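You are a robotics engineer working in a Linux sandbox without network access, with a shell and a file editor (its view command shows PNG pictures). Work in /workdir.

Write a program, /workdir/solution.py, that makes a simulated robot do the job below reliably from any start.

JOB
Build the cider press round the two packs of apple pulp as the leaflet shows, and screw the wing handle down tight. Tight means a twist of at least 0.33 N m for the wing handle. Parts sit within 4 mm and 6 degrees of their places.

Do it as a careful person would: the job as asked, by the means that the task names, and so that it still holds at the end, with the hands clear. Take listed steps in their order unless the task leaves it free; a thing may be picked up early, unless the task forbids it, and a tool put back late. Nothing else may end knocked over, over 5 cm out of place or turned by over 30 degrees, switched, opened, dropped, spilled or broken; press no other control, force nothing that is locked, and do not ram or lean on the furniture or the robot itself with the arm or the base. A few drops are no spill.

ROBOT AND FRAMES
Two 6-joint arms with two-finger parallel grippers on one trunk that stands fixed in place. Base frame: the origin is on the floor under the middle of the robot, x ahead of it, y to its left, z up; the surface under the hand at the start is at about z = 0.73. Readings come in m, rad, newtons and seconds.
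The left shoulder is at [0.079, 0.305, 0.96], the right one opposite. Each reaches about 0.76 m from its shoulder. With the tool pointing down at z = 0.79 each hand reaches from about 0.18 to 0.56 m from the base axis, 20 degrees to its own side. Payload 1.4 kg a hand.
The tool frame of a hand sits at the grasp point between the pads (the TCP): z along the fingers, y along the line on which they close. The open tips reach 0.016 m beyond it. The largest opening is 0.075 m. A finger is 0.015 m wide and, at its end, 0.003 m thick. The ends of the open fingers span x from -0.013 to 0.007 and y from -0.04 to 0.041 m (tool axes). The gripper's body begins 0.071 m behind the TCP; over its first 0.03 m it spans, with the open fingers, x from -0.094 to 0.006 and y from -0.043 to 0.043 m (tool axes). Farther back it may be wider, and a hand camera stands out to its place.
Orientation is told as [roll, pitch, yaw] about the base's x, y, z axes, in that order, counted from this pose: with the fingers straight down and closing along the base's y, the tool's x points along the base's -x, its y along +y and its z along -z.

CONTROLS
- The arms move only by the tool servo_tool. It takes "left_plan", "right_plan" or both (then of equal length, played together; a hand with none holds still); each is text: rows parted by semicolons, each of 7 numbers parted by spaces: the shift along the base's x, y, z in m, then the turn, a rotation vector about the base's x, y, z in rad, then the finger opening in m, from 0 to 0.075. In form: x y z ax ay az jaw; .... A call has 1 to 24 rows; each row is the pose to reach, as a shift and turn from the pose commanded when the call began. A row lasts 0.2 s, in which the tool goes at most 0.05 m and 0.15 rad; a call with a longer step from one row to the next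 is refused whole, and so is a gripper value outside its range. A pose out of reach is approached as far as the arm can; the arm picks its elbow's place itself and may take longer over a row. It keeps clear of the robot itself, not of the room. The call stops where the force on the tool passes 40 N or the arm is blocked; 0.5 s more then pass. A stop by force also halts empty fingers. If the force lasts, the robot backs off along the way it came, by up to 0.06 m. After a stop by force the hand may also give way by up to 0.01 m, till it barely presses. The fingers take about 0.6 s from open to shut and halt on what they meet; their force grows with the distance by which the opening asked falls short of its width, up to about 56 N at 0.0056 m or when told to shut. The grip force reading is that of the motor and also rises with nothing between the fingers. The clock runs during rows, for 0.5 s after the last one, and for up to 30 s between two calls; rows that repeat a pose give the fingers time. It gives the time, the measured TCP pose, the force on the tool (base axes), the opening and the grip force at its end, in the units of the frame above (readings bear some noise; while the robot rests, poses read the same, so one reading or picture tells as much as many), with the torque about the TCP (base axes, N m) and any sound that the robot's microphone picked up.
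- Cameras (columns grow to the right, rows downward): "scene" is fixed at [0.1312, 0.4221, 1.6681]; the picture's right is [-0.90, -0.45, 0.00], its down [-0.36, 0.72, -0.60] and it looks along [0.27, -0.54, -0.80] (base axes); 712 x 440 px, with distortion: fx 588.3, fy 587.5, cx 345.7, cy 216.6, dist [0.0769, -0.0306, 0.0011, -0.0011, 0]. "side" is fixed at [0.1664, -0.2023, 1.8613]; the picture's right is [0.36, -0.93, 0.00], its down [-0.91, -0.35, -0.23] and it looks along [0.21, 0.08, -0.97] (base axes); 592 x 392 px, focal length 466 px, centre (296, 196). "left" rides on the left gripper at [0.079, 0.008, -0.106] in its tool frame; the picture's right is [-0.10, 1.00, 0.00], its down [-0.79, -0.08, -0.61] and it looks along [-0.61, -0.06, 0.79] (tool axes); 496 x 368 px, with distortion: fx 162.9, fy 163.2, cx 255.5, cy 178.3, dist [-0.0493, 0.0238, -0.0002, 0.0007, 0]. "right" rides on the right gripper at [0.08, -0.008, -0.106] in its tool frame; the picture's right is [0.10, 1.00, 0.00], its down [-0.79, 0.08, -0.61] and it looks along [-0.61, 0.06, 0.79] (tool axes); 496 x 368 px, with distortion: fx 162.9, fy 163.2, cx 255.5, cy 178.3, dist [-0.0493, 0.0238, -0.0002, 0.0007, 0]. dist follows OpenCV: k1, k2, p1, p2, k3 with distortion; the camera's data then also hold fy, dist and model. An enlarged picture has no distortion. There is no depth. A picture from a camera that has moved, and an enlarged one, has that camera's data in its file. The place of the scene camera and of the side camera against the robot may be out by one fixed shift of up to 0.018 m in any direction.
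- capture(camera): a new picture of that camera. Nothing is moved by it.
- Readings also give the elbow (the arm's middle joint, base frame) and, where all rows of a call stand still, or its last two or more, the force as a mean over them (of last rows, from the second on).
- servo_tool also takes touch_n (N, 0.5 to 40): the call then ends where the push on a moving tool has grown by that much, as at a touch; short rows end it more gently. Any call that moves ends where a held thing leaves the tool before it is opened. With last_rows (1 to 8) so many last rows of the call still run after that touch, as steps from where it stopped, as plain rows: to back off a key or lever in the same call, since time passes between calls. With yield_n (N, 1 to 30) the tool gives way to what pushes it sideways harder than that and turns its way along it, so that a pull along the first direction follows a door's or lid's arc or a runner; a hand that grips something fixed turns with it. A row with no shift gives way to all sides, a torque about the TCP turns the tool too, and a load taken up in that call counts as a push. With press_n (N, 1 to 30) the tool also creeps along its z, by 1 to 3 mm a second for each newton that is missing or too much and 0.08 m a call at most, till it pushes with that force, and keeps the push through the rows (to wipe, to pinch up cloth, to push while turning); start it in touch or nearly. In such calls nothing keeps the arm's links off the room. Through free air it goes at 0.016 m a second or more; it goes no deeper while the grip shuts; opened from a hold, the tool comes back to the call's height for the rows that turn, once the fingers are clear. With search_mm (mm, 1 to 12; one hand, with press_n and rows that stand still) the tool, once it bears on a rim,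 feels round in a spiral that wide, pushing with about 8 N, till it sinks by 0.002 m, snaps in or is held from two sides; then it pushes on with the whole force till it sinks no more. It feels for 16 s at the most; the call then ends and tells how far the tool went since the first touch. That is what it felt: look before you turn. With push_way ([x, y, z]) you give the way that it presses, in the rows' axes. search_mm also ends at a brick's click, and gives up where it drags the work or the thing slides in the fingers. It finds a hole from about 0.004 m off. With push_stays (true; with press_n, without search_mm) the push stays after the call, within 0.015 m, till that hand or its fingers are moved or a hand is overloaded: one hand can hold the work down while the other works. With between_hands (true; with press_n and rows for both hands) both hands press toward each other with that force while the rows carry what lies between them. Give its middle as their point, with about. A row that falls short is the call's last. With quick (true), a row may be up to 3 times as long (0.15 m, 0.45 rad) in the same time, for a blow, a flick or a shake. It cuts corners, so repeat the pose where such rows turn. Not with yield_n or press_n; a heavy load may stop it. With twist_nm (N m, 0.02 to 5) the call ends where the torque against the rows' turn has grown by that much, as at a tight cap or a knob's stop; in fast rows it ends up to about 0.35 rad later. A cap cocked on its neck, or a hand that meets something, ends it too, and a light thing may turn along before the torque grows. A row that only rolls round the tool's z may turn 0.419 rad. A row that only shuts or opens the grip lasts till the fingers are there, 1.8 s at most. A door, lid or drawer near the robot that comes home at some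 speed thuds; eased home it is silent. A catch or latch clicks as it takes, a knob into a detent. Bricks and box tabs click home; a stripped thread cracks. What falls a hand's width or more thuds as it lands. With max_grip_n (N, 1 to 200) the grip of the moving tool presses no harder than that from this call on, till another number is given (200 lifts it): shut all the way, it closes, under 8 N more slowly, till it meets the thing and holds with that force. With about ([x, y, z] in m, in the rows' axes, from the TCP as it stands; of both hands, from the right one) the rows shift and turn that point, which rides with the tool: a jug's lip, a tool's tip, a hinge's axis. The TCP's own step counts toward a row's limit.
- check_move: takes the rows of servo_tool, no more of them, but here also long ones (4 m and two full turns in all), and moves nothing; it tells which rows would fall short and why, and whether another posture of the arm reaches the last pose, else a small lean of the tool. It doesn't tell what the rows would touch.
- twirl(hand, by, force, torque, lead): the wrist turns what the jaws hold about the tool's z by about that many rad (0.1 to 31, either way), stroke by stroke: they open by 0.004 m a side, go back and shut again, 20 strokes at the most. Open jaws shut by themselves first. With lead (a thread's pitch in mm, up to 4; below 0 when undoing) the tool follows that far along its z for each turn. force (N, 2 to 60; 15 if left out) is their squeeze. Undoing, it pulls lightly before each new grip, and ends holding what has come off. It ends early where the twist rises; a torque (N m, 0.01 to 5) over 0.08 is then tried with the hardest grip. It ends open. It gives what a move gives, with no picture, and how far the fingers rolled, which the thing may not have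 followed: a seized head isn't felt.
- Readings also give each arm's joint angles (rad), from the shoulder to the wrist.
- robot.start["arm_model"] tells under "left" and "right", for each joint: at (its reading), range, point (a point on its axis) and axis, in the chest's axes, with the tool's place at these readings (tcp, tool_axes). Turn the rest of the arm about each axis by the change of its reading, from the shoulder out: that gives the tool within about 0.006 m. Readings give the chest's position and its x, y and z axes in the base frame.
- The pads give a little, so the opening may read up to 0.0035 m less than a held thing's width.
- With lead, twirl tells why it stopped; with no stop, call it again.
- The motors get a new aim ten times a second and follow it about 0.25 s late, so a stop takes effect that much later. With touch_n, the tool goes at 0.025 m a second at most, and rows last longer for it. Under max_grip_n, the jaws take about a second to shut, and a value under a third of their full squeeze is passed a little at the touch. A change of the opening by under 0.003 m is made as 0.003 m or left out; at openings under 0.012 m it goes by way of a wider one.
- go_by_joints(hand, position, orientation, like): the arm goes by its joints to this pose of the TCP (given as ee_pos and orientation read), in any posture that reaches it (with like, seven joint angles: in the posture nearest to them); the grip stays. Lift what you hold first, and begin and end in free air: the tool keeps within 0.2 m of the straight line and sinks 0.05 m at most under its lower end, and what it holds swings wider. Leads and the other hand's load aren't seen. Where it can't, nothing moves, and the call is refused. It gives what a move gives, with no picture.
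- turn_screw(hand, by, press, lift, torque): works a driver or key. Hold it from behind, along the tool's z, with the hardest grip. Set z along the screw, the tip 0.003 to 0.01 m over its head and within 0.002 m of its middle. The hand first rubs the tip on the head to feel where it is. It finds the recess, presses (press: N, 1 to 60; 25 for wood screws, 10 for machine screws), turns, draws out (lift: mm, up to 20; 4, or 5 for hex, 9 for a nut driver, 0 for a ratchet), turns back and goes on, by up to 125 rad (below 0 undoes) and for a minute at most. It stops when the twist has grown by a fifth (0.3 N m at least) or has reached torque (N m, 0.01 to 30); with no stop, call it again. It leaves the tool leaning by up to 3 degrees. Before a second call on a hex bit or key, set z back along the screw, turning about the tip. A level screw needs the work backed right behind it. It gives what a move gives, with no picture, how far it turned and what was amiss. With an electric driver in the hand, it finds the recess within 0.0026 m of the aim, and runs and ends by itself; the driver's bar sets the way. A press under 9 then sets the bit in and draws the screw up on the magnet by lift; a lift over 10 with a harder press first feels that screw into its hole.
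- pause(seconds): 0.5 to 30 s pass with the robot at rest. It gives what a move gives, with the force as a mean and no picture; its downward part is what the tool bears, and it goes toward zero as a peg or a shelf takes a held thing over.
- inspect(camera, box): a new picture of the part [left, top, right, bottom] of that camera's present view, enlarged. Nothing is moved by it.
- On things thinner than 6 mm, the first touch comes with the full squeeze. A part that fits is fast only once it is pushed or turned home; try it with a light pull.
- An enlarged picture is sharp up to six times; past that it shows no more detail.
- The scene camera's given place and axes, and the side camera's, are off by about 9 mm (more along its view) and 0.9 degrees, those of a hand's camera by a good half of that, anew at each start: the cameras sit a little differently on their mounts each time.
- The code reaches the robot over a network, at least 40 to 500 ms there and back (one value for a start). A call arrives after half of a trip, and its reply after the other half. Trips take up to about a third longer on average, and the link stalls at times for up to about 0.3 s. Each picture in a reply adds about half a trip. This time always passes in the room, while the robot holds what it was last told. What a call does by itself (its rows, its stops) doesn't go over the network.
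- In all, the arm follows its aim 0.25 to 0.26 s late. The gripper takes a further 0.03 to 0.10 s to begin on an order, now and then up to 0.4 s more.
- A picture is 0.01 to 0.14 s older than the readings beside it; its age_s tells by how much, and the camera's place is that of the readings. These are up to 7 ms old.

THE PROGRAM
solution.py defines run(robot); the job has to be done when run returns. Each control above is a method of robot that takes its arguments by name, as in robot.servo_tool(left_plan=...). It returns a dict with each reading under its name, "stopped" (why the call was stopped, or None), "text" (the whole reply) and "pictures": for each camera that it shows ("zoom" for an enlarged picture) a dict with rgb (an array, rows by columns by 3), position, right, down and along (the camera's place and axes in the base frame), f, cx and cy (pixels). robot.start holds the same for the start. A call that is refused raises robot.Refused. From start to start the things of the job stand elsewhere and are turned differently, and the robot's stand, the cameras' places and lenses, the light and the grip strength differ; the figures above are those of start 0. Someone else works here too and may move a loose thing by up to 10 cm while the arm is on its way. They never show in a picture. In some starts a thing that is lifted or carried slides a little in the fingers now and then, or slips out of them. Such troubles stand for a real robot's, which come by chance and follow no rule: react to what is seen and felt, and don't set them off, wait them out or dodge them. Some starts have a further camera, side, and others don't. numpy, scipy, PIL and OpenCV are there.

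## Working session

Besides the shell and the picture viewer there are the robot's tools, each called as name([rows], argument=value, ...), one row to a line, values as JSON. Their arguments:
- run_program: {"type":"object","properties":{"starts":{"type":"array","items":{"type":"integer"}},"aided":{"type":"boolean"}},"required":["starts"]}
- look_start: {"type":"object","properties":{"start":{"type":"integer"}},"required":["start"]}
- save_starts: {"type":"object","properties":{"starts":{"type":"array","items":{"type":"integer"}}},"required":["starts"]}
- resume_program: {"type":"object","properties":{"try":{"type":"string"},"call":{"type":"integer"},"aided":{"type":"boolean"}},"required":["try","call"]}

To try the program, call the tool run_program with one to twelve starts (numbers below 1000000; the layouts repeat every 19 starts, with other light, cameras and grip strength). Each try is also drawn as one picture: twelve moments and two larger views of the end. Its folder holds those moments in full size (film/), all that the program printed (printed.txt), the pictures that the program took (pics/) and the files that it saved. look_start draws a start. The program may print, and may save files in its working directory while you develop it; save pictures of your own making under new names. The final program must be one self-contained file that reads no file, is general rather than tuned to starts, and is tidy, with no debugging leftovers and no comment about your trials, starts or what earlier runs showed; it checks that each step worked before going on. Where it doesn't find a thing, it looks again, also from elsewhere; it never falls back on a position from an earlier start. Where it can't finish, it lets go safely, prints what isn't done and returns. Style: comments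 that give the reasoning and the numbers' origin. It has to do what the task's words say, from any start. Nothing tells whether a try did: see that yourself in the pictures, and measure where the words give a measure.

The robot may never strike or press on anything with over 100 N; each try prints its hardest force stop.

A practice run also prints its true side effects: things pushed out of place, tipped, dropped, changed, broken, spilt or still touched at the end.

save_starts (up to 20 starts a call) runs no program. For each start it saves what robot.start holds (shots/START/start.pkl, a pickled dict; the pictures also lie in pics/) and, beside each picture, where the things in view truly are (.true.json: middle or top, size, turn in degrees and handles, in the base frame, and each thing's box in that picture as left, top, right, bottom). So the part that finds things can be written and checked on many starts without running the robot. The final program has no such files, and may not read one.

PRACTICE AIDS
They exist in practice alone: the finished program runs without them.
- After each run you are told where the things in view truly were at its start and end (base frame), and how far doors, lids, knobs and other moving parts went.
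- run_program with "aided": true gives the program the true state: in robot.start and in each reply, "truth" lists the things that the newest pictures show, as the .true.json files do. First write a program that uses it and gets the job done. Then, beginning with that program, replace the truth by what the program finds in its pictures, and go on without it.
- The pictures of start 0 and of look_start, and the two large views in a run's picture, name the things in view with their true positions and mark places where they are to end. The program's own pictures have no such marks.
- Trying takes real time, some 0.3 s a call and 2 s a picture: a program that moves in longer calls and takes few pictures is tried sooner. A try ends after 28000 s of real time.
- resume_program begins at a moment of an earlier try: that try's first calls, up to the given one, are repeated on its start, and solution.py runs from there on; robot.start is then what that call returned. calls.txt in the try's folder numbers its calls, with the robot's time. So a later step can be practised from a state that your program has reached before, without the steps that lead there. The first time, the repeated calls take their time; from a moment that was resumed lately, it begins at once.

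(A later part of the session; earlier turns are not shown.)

View /tmp/m.png

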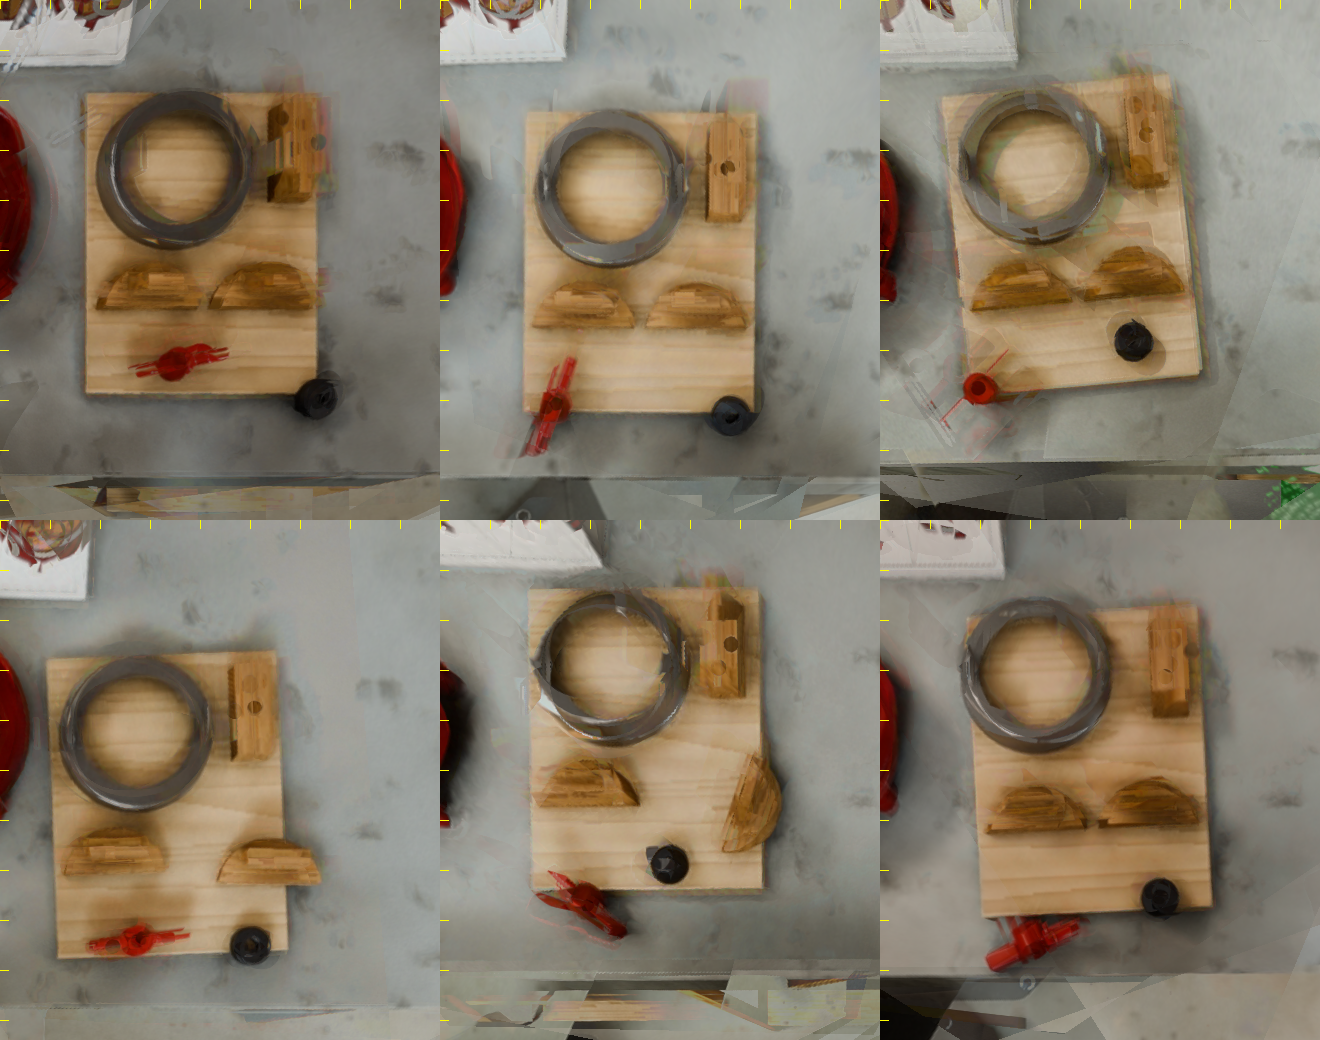

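```bash
cd /workdir && ls && wc -l src/*.py exp/*.py
```

```text
__pycache__
devlib.py
exp
fake.py
mk.sh
mont.py
pics
runs
shots
solution.py
src
start0
tr.py
   120 src/a_geom.py
    79 src/b_kin.py
   207 src/c_shape.py
    88 src/d_view.py
   217 src/e_parts.py
   104 src/f_belief.py
   185 src/g_arm.py
   132 src/h_sight.py
   151 src/i_cell.py
   259 src/j_plan.py
   177 src/k_find.py
    51 exp/base.py
    30 exp/ckpt.py
    70 exp/dev.py
    31 exp/e1.py
    46 exp/e2.py
    22 exp/e3.py
    24 exp/e4.py
    47 exp/e5.py
     8 exp/e6.py
    22 exp/e7.py
    11 exp/e8.py
  2081 total
```

```bash
cd /workdir && cat src/a_geom.py src/b_kin.py src/c_shape.py src/d_view.py
```

```text
import contextlib
import copy
import heapq
import itertools
import math

import cv2
import numpy as np
from scipy.linalg import block_diag
from scipy.spatial.transform import Rotation

UP = np.array([0.0, 0.0, 1.0])
TOOL_DOWN = np.diag([-1.0, 1.0, -1.0])    # tool axes at roll = pitch = yaw = 0
DEG = math.pi / 180


def rot(v):
    """Rotation matrix of a rotation vector."""
    return cv2.Rodrigues(np.asarray(v, float).reshape(3, 1))[0]


def rotvec(R):
    return Rotation.from_matrix(R).as_rotvec()


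def rx(a):
    return rot([a, 0, 0])


def ry(a):
    return rot([0, a, 0])


def rz(a):
    return rot([0, 0, a])


def pose(R=None, p=(0, 0, 0)):
    T = np.eye(4)
    if R is not None:
        T[:3, :3] = R
    T[:3, 3] = p
    return T


def inv(T):
    out = T.copy()
    out[..., :3, :3] = np.swapaxes(T[..., :3, :3], -1, -2)
    out[..., :3, 3] = -np.einsum("...ji,...j->...i", T[..., :3, :3], T[..., :3, 3])
    return out


def apply(T, pts):
    """Points moved by one pose, or by each of a stack of poses."""
    shift = T[:3, 3] if T.ndim == 2 else T[:, None, :3, 3]
    return np.asarray(pts, float) @ np.swapaxes(T[..., :3, :3], -1, -2) + shift


def nudged(T, twist):
    """T shifted and turned by a small twist along and about its own axes."""
    return T @ pose(rot(twist[3:]), twist[:3])


def twist_of(T):
    return np.r_[T[:3, 3], rotvec(T[:3, :3])]


def adjoint(T):
    """Carries a twist from the frame T into the outer frame."""
    A = np.zeros((6, 6))
    A[:3, :3] = A[3:, 3:] = T[:3, :3]
    A[:3, 3:] = np.cross(T[:3, 3], T[:3, :3].T).T
    return A


def turned(T, v, about):
    """T turned by the rotation vector v (outer axes) about the point `about`."""
    R = rot(v)
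    return pose(R @ T[:3, :3], R @ (T[:3, 3] - about) + about)


def blend(A, B, s):
    v = rotvec(B[:3, :3] @ A[:3, :3].T)
    return pose(rot(v * s) @ A[:3, :3], A[:3, 3] + s * (B[:3, 3] - A[:3, 3]))


def gap(A, B):
    """Shift and turn (outer axes) that lead from pose A to pose B."""
    return B[:3, 3] - A[:3, 3], rotvec(B[:3, :3] @ A[:3, :3].T)


def unit(v):
    v = np.asarray(v, float)
    return v / (np.linalg.norm(v) + 1e-12)


def norm(v):
    return float(np.linalg.norm(v))


def wrap(a, period=2 * math.pi):
    return (a + period / 2) % period - period / 2


def yaw_of(T):
    return math.atan2(T[1, 0] - T[0, 1], T[0, 0] + T[1, 1])


def tilt_of(T):
    return math.acos(min(1.0, max(-1.0, T[2, 2])))


def shifted(T, shifts):
    """Copies of the pose or poses T, moved by `shifts` (outer axes)."""
    shifts = np.asarray(shifts, float)
    out = np.broadcast_to(T, np.broadcast_shapes(T.shape[:-2], shifts.shape[:-1]) + (4, 4)).copy()
    out[..., :3, 3] += shifts
    return out




# ---------------------------------------------------------------- kinematics
# Link lengths from robot.start["arm_model"], turned back to the posture with an
# upright upper arm and the tool straight down. Joint angles are counted from
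# that posture and have the same sense on both arms: swivel, shoulder, elbow,
# wrist pitch, wrist yaw, roll.
SWIVEL_X, SWIVEL_Y, SHOULDER_OUT, SHOULDER_Z = 0.06, 0.3, 0.02, 0.96
UPPER, FORE, FORE_UP = 0.264, 0.245, 0.06
WRIST, TOOL_LEN, TOOL_OFF = 0.074, 0.1663, 0.044
FORE_LEN, FORE_ANGLE = math.hypot(FORE, FORE_UP), math.atan2(FORE_UP, FORE)
Q_LOW = np.array([-2.58, -1.535, -1.32, -3.106, -1.535, -2.059])
Q_HIGH = np.array([2.58, 2.059, 1.483, -0.035, 1.535, 2.059])
JOINT_AXES = [2, 1, 1, 1, 0, 2]
LINKS = [(SHOULDER_OUT, 0, 0), (0, 0, UPPER), (FORE, 0, FORE_UP), (0, 0, -WRIST), (0, 0, 0), (-TOOL_OFF, 0, -TOOL_LEN)]
SIDE = {"left": 1, "right": -1}


def joints_of(hand, reading):
    s, h = SIDE[hand], math.pi / 2
    a = reading
    return np.array([-s * a[0], a[1], a[3] - h, a[4] - h, s * (a[5] - h), s * a[6]])


def links(hand, q):
    """Frames [..., 7, 4, 4] of the six joints, each after its turn, and of the tool."""
    q = np.asarray(q, float)
    T = pose(None, [SWIVEL_X, SIDE[hand] * SWIVEL_Y, SHOULDER_Z])
    frames = []
    for n, (k, link) in enumerate(zip(JOINT_AXES, LINKS)):
        i, j = (k + 1) % 3, (k + 2) % 3
        turn = np.tile(np.eye(4), q.shape[:-1] + (1, 1))
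        turn[..., i, i] = turn[..., j, j] = np.cos(q[..., n])
        turn[..., j, i], turn[..., i, j] = np.sin(q[..., n]), -np.sin(q[..., n])
        frames.append(T @ turn)
        T = frames[-1] @ pose(None, link)
    return np.stack(frames + [T @ pose(TOOL_DOWN)], -3)


def fk(hand, q):
    return links(hand, q)[..., 6, :, :]


def joint_twists(hand, q):
    """The twist (base frame, about its origin) of the tool for a unit turn of each joint, as columns."""
    frames = links(hand, q)
    axes = frames[np.arange(6), :3, JOINT_AXES]
    return np.c_[np.cross(frames[:6, :3, 3], axes), axes].T


def ik(hand, T, bias=np.zeros(6)):
    """Joint angles (elbow up) for tool poses T[..., 4, 4], and the reserve of each.

    The reserve is the smallest distance to a joint's limit or to the stretched
    elbow, in rad; it is negative for a pose out of reach. The limits hold for
    the motors' readings, which are short of the true angles by `bias`.
    """
    x, z, p = T[..., :3, 0], T[..., :3, 2], T[..., :3, 3]
    w = p - TOOL_OFF * x - TOOL_LEN * z
    dx, dy = w[..., 0] - SWIVEL_X, w[..., 1] - SIDE[hand] * SWIVEL_Y
    swivel = np.arctan2(dy, dx)
    c, s = np.cos(swivel), np.sin(swivel)
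    zu, zv = c * z[..., 0] + s * z[..., 1], c * z[..., 1] - s * z[..., 0]
    pitch = np.arctan2(-zu, -z[..., 2])
    yaw = np.arcsin(np.clip(zv, -1, 1))
    u = np.hypot(dx, dy) - SHOULDER_OUT + WRIST * np.sin(pitch)
    h = w[..., 2] - SHOULDER_Z + WRIST * np.cos(pitch)
    span = np.hypot(u, h)
    bend = np.arccos(np.clip((span ** 2 - UPPER ** 2 - FORE_LEN ** 2) / (2 * UPPER * FORE_LEN), -1, 1))
    shoulder = np.arctan2(u, h) - np.arctan2(FORE_LEN * np.sin(bend), UPPER + FORE_LEN * np.cos(bend))
    elbow = bend - (math.pi / 2 - FORE_ANGLE)
    xu, xv = c * x[..., 0] + s * x[..., 1], c * x[..., 1] - s * x[..., 0]
    ahead = np.cos(pitch) * xu - np.sin(pitch) * x[..., 2]
    above = np.sin(pitch) * xu + np.cos(pitch) * x[..., 2]
    roll = np.arctan2(-(np.cos(yaw) * xv + np.sin(yaw) * above), -ahead)
    q = np.stack([swivel, shoulder, elbow, pitch - shoulder - elbow, yaw, roll], -1)
    reserve = np.minimum(q - bias - Q_LOW, Q_HIGH - q + bias).min(-1)
    reserve = np.minimum(reserve, bend - bias[2] - 0.25 - 10 * np.maximum(span - UPPER - FORE_LEN, 0))
    return q, reserve


# -------------------------------------------------------------------- shapes
class Convex:
    """The points with normals @ x <= offsets, and within `radius` of an upright axis if given."""

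    def __init__(self, normals, offsets, radius=None, centre=(0, 0)):
        self.normals, self.offsets = np.array(normals, float), np.array(offsets, float)
        self.radius, self.centre = radius, np.array(centre, float)

    def span(self, origin, rays):
        """Where the rays origin + t * rays go in and come out."""
        along = rays @ self.normals.T
        along = np.where(np.abs(along) < 1e-12, 1e-12, along)
        t = (self.offsets - self.normals @ origin) / along
        enter, leave = np.where(along < 0, t, -1e9).max(1), np.where(along > 0, t, 1e9).min(1)
        if self.radius:
            o, d = origin[:2] - self.centre, rays[:, :2]
            a, b = (d * d).sum(1) + 1e-15, d @ o
            root = np.sqrt(np.maximum(b * b - a * (o @ o - self.radius ** 2), 0))
            enter, leave = np.maximum(enter, (-b - root) / a), np.minimum(leave, (-b + root) / a)
        return enter, leave

    def distance(self, pts):
        """Signed distance of points, a lower bound near the corners."""
        d = (pts @ self.normals.T - self.offsets).max(-1)
        if self.radius:
            d = np.maximum(d, np.linalg.norm(pts[..., :2] - self.centre, axis=-1) - self.radius)
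        return d


def slab(z0, z1, radius=None, centre=(0, 0)):
    return Convex([-UP, UP], [-z0, z1], radius, centre)


def oblong(x0, x1, y0, y1, yaw=0.0):
    return np.array([[x0, y0], [x1, y0], [x1, y1], [x0, y1]]) @ rz(yaw)[:2, :2].T


def bow(radius, flat, z, facets):
    """Corners of the part of a circle beyond x = flat."""
    a = np.linspace(-1, 1, facets + 1) * math.acos(flat / radius)
    return np.c_[radius * np.cos(a), radius * np.sin(a), np.full(len(a), z)]


class Shape:
    """A part as solids (each less an optional hollow) and as samples of its edges.

    An edge sample is a row of: point, tangent, the normals of its two faces,
    the radius to which the edge is rounded, the number of its stretch, and how it
    shows: 0 always, 1 only as a contour, 2 never.
    """

    def __init__(self, step=0.002):
        self.step = step
        self.solids, self.barrels, self.edges = [], [], np.zeros((0, 15))

    def add_edge(self, pts, tangent, n1, n2, bevel, soft=0):
        rows = np.zeros((len(pts), 15))
        rows[:, 0:3], rows[:, 3:6], rows[:, 6:9], rows[:, 9:12] = pts, tangent, n1, n2
        # Samples share a number, and so their errors, in stretches of about 20 mm.
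        stretch = np.arange(len(pts)) * max(1, round(len(pts) * self.step / 0.02)) // len(pts)
        rows[:, 12], rows[:, 13], rows[:, 14] = bevel, len(self.edges) + stretch, soft
        self.edges = np.vstack([self.edges, rows])

    def line(self, a, b, n1, n2, bevel=0.0, soft=0):
        a, b = np.array(a, float), np.array(b, float)
        n = max(1, int(norm(b - a) / self.step + 0.137))
        self.add_edge(a + np.outer((np.arange(n) + 0.5) / n, b - a), unit(b - a), n1, n2, bevel, soft)

    def arc(self, radius, z, face, side=1, bevel=0.0, centre=(0, 0)):
        n = max(16, int(2 * math.pi * radius / self.step + 0.137))
        a = 2 * math.pi * (np.arange(n) + 0.5) / n
        out = np.c_[np.cos(a), np.sin(a), np.zeros(n)]
        self.add_edge(radius * out + [*centre, z], np.cross(UP, out), side * out, face * UP, bevel)

    def walls(self, outline, z0, z1, bevel=0.0, side=1, edges="tbv"):
        """Top, bottom and vertical edges of an upright prism; returns the prism."""
        pts = np.c_[outline, np.zeros(len(outline))]
        normals = [unit(np.cross(b - a, UP)) for a, b in zip(pts, np.roll(pts, -1, 0))]
        for k, (a, b) in enumerate(zip(pts, np.roll(pts, -1, 0))):
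            n, before = side * normals[k], side * normals[k - 1]
            if "t" in edges:
                self.line(a + z1 * UP, b + z1 * UP, n, UP, bevel)
            if "b" in edges:
                self.line(a + z0 * UP, b + z0 * UP, n, -UP, bevel)
            if "v" in edges:
                self.line(a + z0 * UP, a + z1 * UP, n, before, bevel)
        return Convex(normals + [-UP, UP], [n @ a for n, a in zip(normals, pts)] + [-z0, z1])

    def prism(self, outline, z0, z1, bevel=0.0, edges="tbv", hollow=None):
        self.solids.append((self.walls(outline, z0, z1, bevel, 1, edges), hollow))

    def bore(self, radius, z0, z1, bevel=0.0, edges="tb"):
        for key, z, face in (("t", z1, 1), ("b", z0, -1)):
            if key in edges:
                self.arc(radius, z, face, -1, bevel)
        return slab(z0 - 1e-4, z1 + 1e-4, radius)

    def cylinder(self, radius, z0, z1, bevel=0.0, edges="tbv", hollow=None, centre=(0, 0)):
        for key, z, face in (("t", z1, 1), ("b", z0, -1)):
            if key in edges:
                self.arc(radius, z, face, 1, bevel, centre)
        if "v" in edges:
            self.barrels.append((radius, z0 + bevel, z1 - bevel, centre))
        self.solids.append((slab(z0, z1, radius, centre), hollow))

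    def loft(self, rings, bevel=0.0, crease=0.8):
        """A convex body through rings of corners (anticlockwise about the way they are stacked).

        Edges whose faces meet at less than `crease` rad count only as contours.
        """
        rings = np.array(rings, float)
        after = np.roll(rings, -1, 1)
        sides = np.cross(after[1:] - rings[:-1], rings[1:] - after[:-1])
        sides /= np.linalg.norm(sides, axis=2, keepdims=True)
        ends = [sign * unit(np.cross(rings[k], after[k]).sum(0)) for sign, k in ((-1, 0), (1, -1))]
        for i, j in np.ndindex(rings.shape[:2]):
            below = sides[i - 1, j] if i else ends[0]
            above = sides[i, j] if i < len(sides) else ends[1]
            edges = [(after[i, j], below, above)]
            if i < len(sides):
                edges.append((rings[i + 1, j], sides[i, j], sides[i, j - 1]))
            for end, n1, n2 in edges:
                self.line(rings[i, j], end, n1, n2, bevel, n1 @ n2 > math.cos(crease))
        normals = np.vstack([sides.reshape(-1, 3), ends])
        self.solids.append((Convex(normals, (rings.reshape(-1, 3) @ normals.T).max(0)), None))

    def done(self):
        """Work out the bounding box and the points by which contact is tested."""
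        pts = [self.edges[:, :3]]
        for radius, z0, z1, centre in self.barrels:
            n = max(6, int(2 * math.pi * radius / 0.012))
            a, z = np.meshgrid(2 * math.pi * np.arange(n) / n, np.arange(z0, z1, 0.005))
            pts.append(np.c_[radius * np.cos(a.ravel()) + centre[0], radius * np.sin(a.ravel()) + centre[1], z.ravel()])
        pts = np.vstack(pts)
        self.low, self.high = pts.min(0), pts.max(0)
        self.middle, self.radius = (self.low + self.high) / 2, norm(self.high - self.low) / 2
        self.corners = np.array([np.where(k, self.high, self.low) for k in np.ndindex(2, 2, 2)])
        self.points = pts[np.unique(np.round(pts / max(0.004, self.step)), axis=0, return_index=True)[1]]
        return self

    def outline(self, eye):
        """The edge samples that face the eye: points, tangents, edge numbers, the points before rounding."""
        e = self.edges
        ray = e[:, :3] - eye
        front1, front2 = (ray * e[:, 6:9]).sum(1) < 0, (ray * e[:, 9:12]).sum(1) < 0
        contour = front1 != front2
        # A rounded edge shows its contour, or its highlight, a little inside the sharp corner.
        middle = e[:, 6:9] + e[:, 9:12]
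        out = np.where(contour[:, None], np.cross(ray, e[:, 3:6]), middle)
        out *= (np.where((out * middle).sum(1) < 0, -1, 1) / (np.linalg.norm(out, axis=1) + 1e-12))[:, None]
        inset = middle / np.maximum(1 + (e[:, 6:9] * e[:, 9:12]).sum(1), 0.3)[:, None]
        seen = (contour & (e[:, 14] < 2)) | (front1 & (e[:, 14] == 0))
        parts = [np.c_[e[:, :3] + e[:, 12:13] * (out - inset), e[:, 3:6], e[:, 13], e[:, :3]][seen]]
        for k, (radius, z0, z1, centre) in enumerate(self.barrels):
            to_eye = eye[:2] - centre
            n = max(1, int((z1 - z0) / self.step + 0.137))
            for side in (-1, 1):
                a = math.atan2(to_eye[1], to_eye[0]) + side * math.acos(min(1, radius / (norm(to_eye) + 1e-9)))
                x, y = centre[0] + radius * math.cos(a), centre[1] + radius * math.sin(a)
                rows = np.tile([x, y, 0, 0, 0, 1, -100.0 * (2 * k + 1 + (side > 0)), x, y, 0], (n, 1))
                rows[:, 2] = rows[:, 9] = z0 + (z1 - z0) * (np.arange(n) + 0.5) / n
                parts.append(rows)
        rows = np.vstack(parts)
        return rows[:, :3], rows[:, 3:6], rows[:, 6], rows[:, 7:]

    def depth(self, origin, rays, graze=0.0):
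        """First t at which each of the unit rays is inside the part for longer than `graze`."""
        first = np.full(len(rays), 1e9)
        to_middle = self.middle - origin
        near = np.nonzero(to_middle @ to_middle - (rays @ to_middle) ** 2 < self.radius ** 2)[0]
        for solid, hollow in self.solids if len(near) else ():
            enter, leave = solid.span(origin, rays[near])
            enter = np.maximum(enter, 0)
            if hollow is not None:
                h0, h1 = hollow.span(origin, rays[near])
                enter = np.where((h0 <= enter + graze) & (h1 > enter), h1, enter)
            first[near] = np.where(leave - enter > graze, np.minimum(first[near], enter), first[near])
        return first

    def distance(self, pts):
        d = np.full(pts.shape[:-1], 1e9)
        for solid, hollow in self.solids:
            ds = solid.distance(pts)
            d = np.minimum(d, ds if hollow is None else np.maximum(ds, -hollow.distance(pts)))
        return d


def clearance(a, poses_a, b, poses_b, cap):
    """The gap between two shapes, up to `cap`, for each pair of poses [n, 4, 4] or [4, 4]."""
    a_in_b = (inv(poses_b) @ poses_a).reshape(-1, 4, 4)
    gaps = np.full(len(a_in_b), cap)
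    sides = ((a, b, a_in_b), (b, a, inv(a_in_b)))
    near = np.ones(len(gaps), bool)
    for one, other, T in sides:
        box = apply(T, one.corners)
        near &= ((box.min(1) < other.high + cap) & (box.max(1) > other.low - cap)).all(1)
    near = np.nonzero(near)[0]
    for chunk in np.array_split(near, len(near) // 200 + 1) if len(near) else ():
        for one, other, T in sides:
            pts = apply(T[chunk], one.points)
            k, j = np.nonzero(((pts > other.low - cap) & (pts < other.high + cap)).all(2))
            np.minimum.at(gaps, chunk[k], other.distance(pts[k, j]))
    return gaps




# ------------------------------------------------------------------ pictures
def colour_of(rgb):
    """Brightness and two colour differences, the latter stressed: shading and wood grain change mostly the first."""
    c = np.log(cv2.GaussianBlur(rgb.astype(np.float32), (0, 0), 0.7) + 60) * 1.35
    r, g, b = c[..., 0], c[..., 1], c[..., 2]
    return np.dstack([(r + g + b) / 3, 1.2 * (r - g), 1.2 * (g - b)])


def edge_field(colour):
    """Edge direction as a doubled-angle vector, near 1 long on clear edges; clutter averages out."""
    gx, gy = (cv2.Sobel(colour, cv2.CV_32F, *d, scale=1 / 8) for d in ((1, 0), (0, 1)))
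    xx, xy, yy = (gx * gx).sum(2), (gx * gy).sum(2), (gy * gy).sum(2)
    level = xx + yy + 1.5 * cv2.GaussianBlur(xx + yy, (0, 0), 3) + 0.015 ** 2
    return np.dstack([xx - yy, 2 * xy]) / level[..., None]


class View:
    """One picture with its lens, and the edge measures taken from it."""

    def __init__(self, picture):
        self.rgb = np.ascontiguousarray(picture["rgb"])
        self.height, self.width = self.rgb.shape[:2]
        self.focal = np.array([picture["f"], picture.get("fy", picture["f"])], float)
        self.centre = np.array([picture["cx"], picture["cy"]], float)
        self.dist = np.array(picture.get("dist", np.zeros(5)), float)
        self.corner = 1.2 * ((self.centre / self.focal) ** 2).sum()
        u, _, vt = np.linalg.svd(np.c_[picture["right"], picture["down"], picture["along"]])
        self.given = pose(u @ vt, picture["position"])
        self.colour = colour_of(self.rgb)
        self.fields = {}

    def enlarged(self, box):
        """The lens, without a picture, that an enlargement of `box` would have."""
        lens, zoom = copy.copy(self), self.width / (box[2] - box[0])
        lens.focal, lens.centre = self.focal * zoom, (self.centre - box[:2]) * zoom
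        return lens

    def project(self, pts):
        """Pixels of points given in the camera's frame."""
        z = np.maximum(pts[..., 2], 1e-3)
        x, y = np.clip(pts[..., 0] / z, -4, 4), np.clip(pts[..., 1] / z, -4, 4)
        if self.dist.any():
            k1, k2, p1, p2, k3 = self.dist
            r2 = x * x + y * y
            tame = np.minimum(r2, self.corner)
            g = 1 + tame * (k1 + tame * (k2 + tame * k3))
            x, y = x * g + 2 * p1 * x * y + p2 * (r2 + 2 * x * x), y * g + p1 * (r2 + 2 * y * y) + 2 * p2 * x * y
        return np.stack([x, y], -1) * self.focal + self.centre - 0.5

    def rays(self, pixels):
        """Directions in the camera's frame (z = 1) of pixels."""
        K = np.array([[self.focal[0], 0, self.centre[0] - 0.5], [0, self.focal[1], self.centre[1] - 0.5], [0, 0, 1]])
        xy = cv2.undistortPoints(np.asarray(pixels, float).reshape(-1, 1, 2), K, self.dist).reshape(-1, 2)
        return np.c_[xy, np.ones(len(xy))]

    def inside(self, px, margin=3):
        return ((px[..., 0] > margin) & (px[..., 0] < self.width - 1 - margin)
                & (px[..., 1] > margin) & (px[..., 1] < self.height - 1 - margin))

    def field(self, blur):
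        if blur not in self.fields:
            self.fields[blur] = cv2.GaussianBlur(edge_field(self.colour), (0, 0), blur) * math.sqrt(1 + blur ** 2 / 2)
        return self.fields[blur]

    def edge_score(self, px, normals, blur):
        """How well the picture's edges at px[hypothesis, sample] run along the model's."""
        px = px.astype(np.float32)
        out = []
        for k in range(0, len(px), 20000):
            out.append(cv2.remap(self.field(blur), px[k:k + 20000], None, cv2.INTER_LINEAR))
        f = np.concatenate(out)
        nx, ny = normals[..., 0], normals[..., 1]
        return f[..., 0] * (nx * nx - ny * ny) + f[..., 1] * 2 * nx * ny

    def edges_near(self, px, normals, reach):
        """Offsets (px) and strengths (0..1) of the picture's edges along each normal."""
        steps = np.arange(-reach - 2, reach + 3, dtype=np.float32)
        line = px[:, None] + steps[None, :, None] * normals[:, None]
        tangent = (normals[:, ::-1] * [-1, 1])[:, None]
        profile = sum(cv2.remap(self.colour, (line + t * tangent).astype(np.float32), None, cv2.INTER_LINEAR,
                                borderMode=cv2.BORDER_REPLICATE) for t in (-3, -1.5, 0, 1.5, 3)) / 5
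        slope = np.linalg.norm(profile[:, 2:] - profile[:, :-2], axis=2) / 2
        before, here, after = slope[:, :-2], slope[:, 1:-1], slope[:, 2:]
        peak = (here > before) & (here >= after)
        offset = steps[2:-2] + np.clip(0.5 * (after - before) / (2 * here - before - after + 1e-9), -0.5, 0.5)
        return offset, peak * here ** 2 / (here ** 2 + 0.025 ** 2 + 0.15 * slope.max(1, keepdims=True) ** 2)
```

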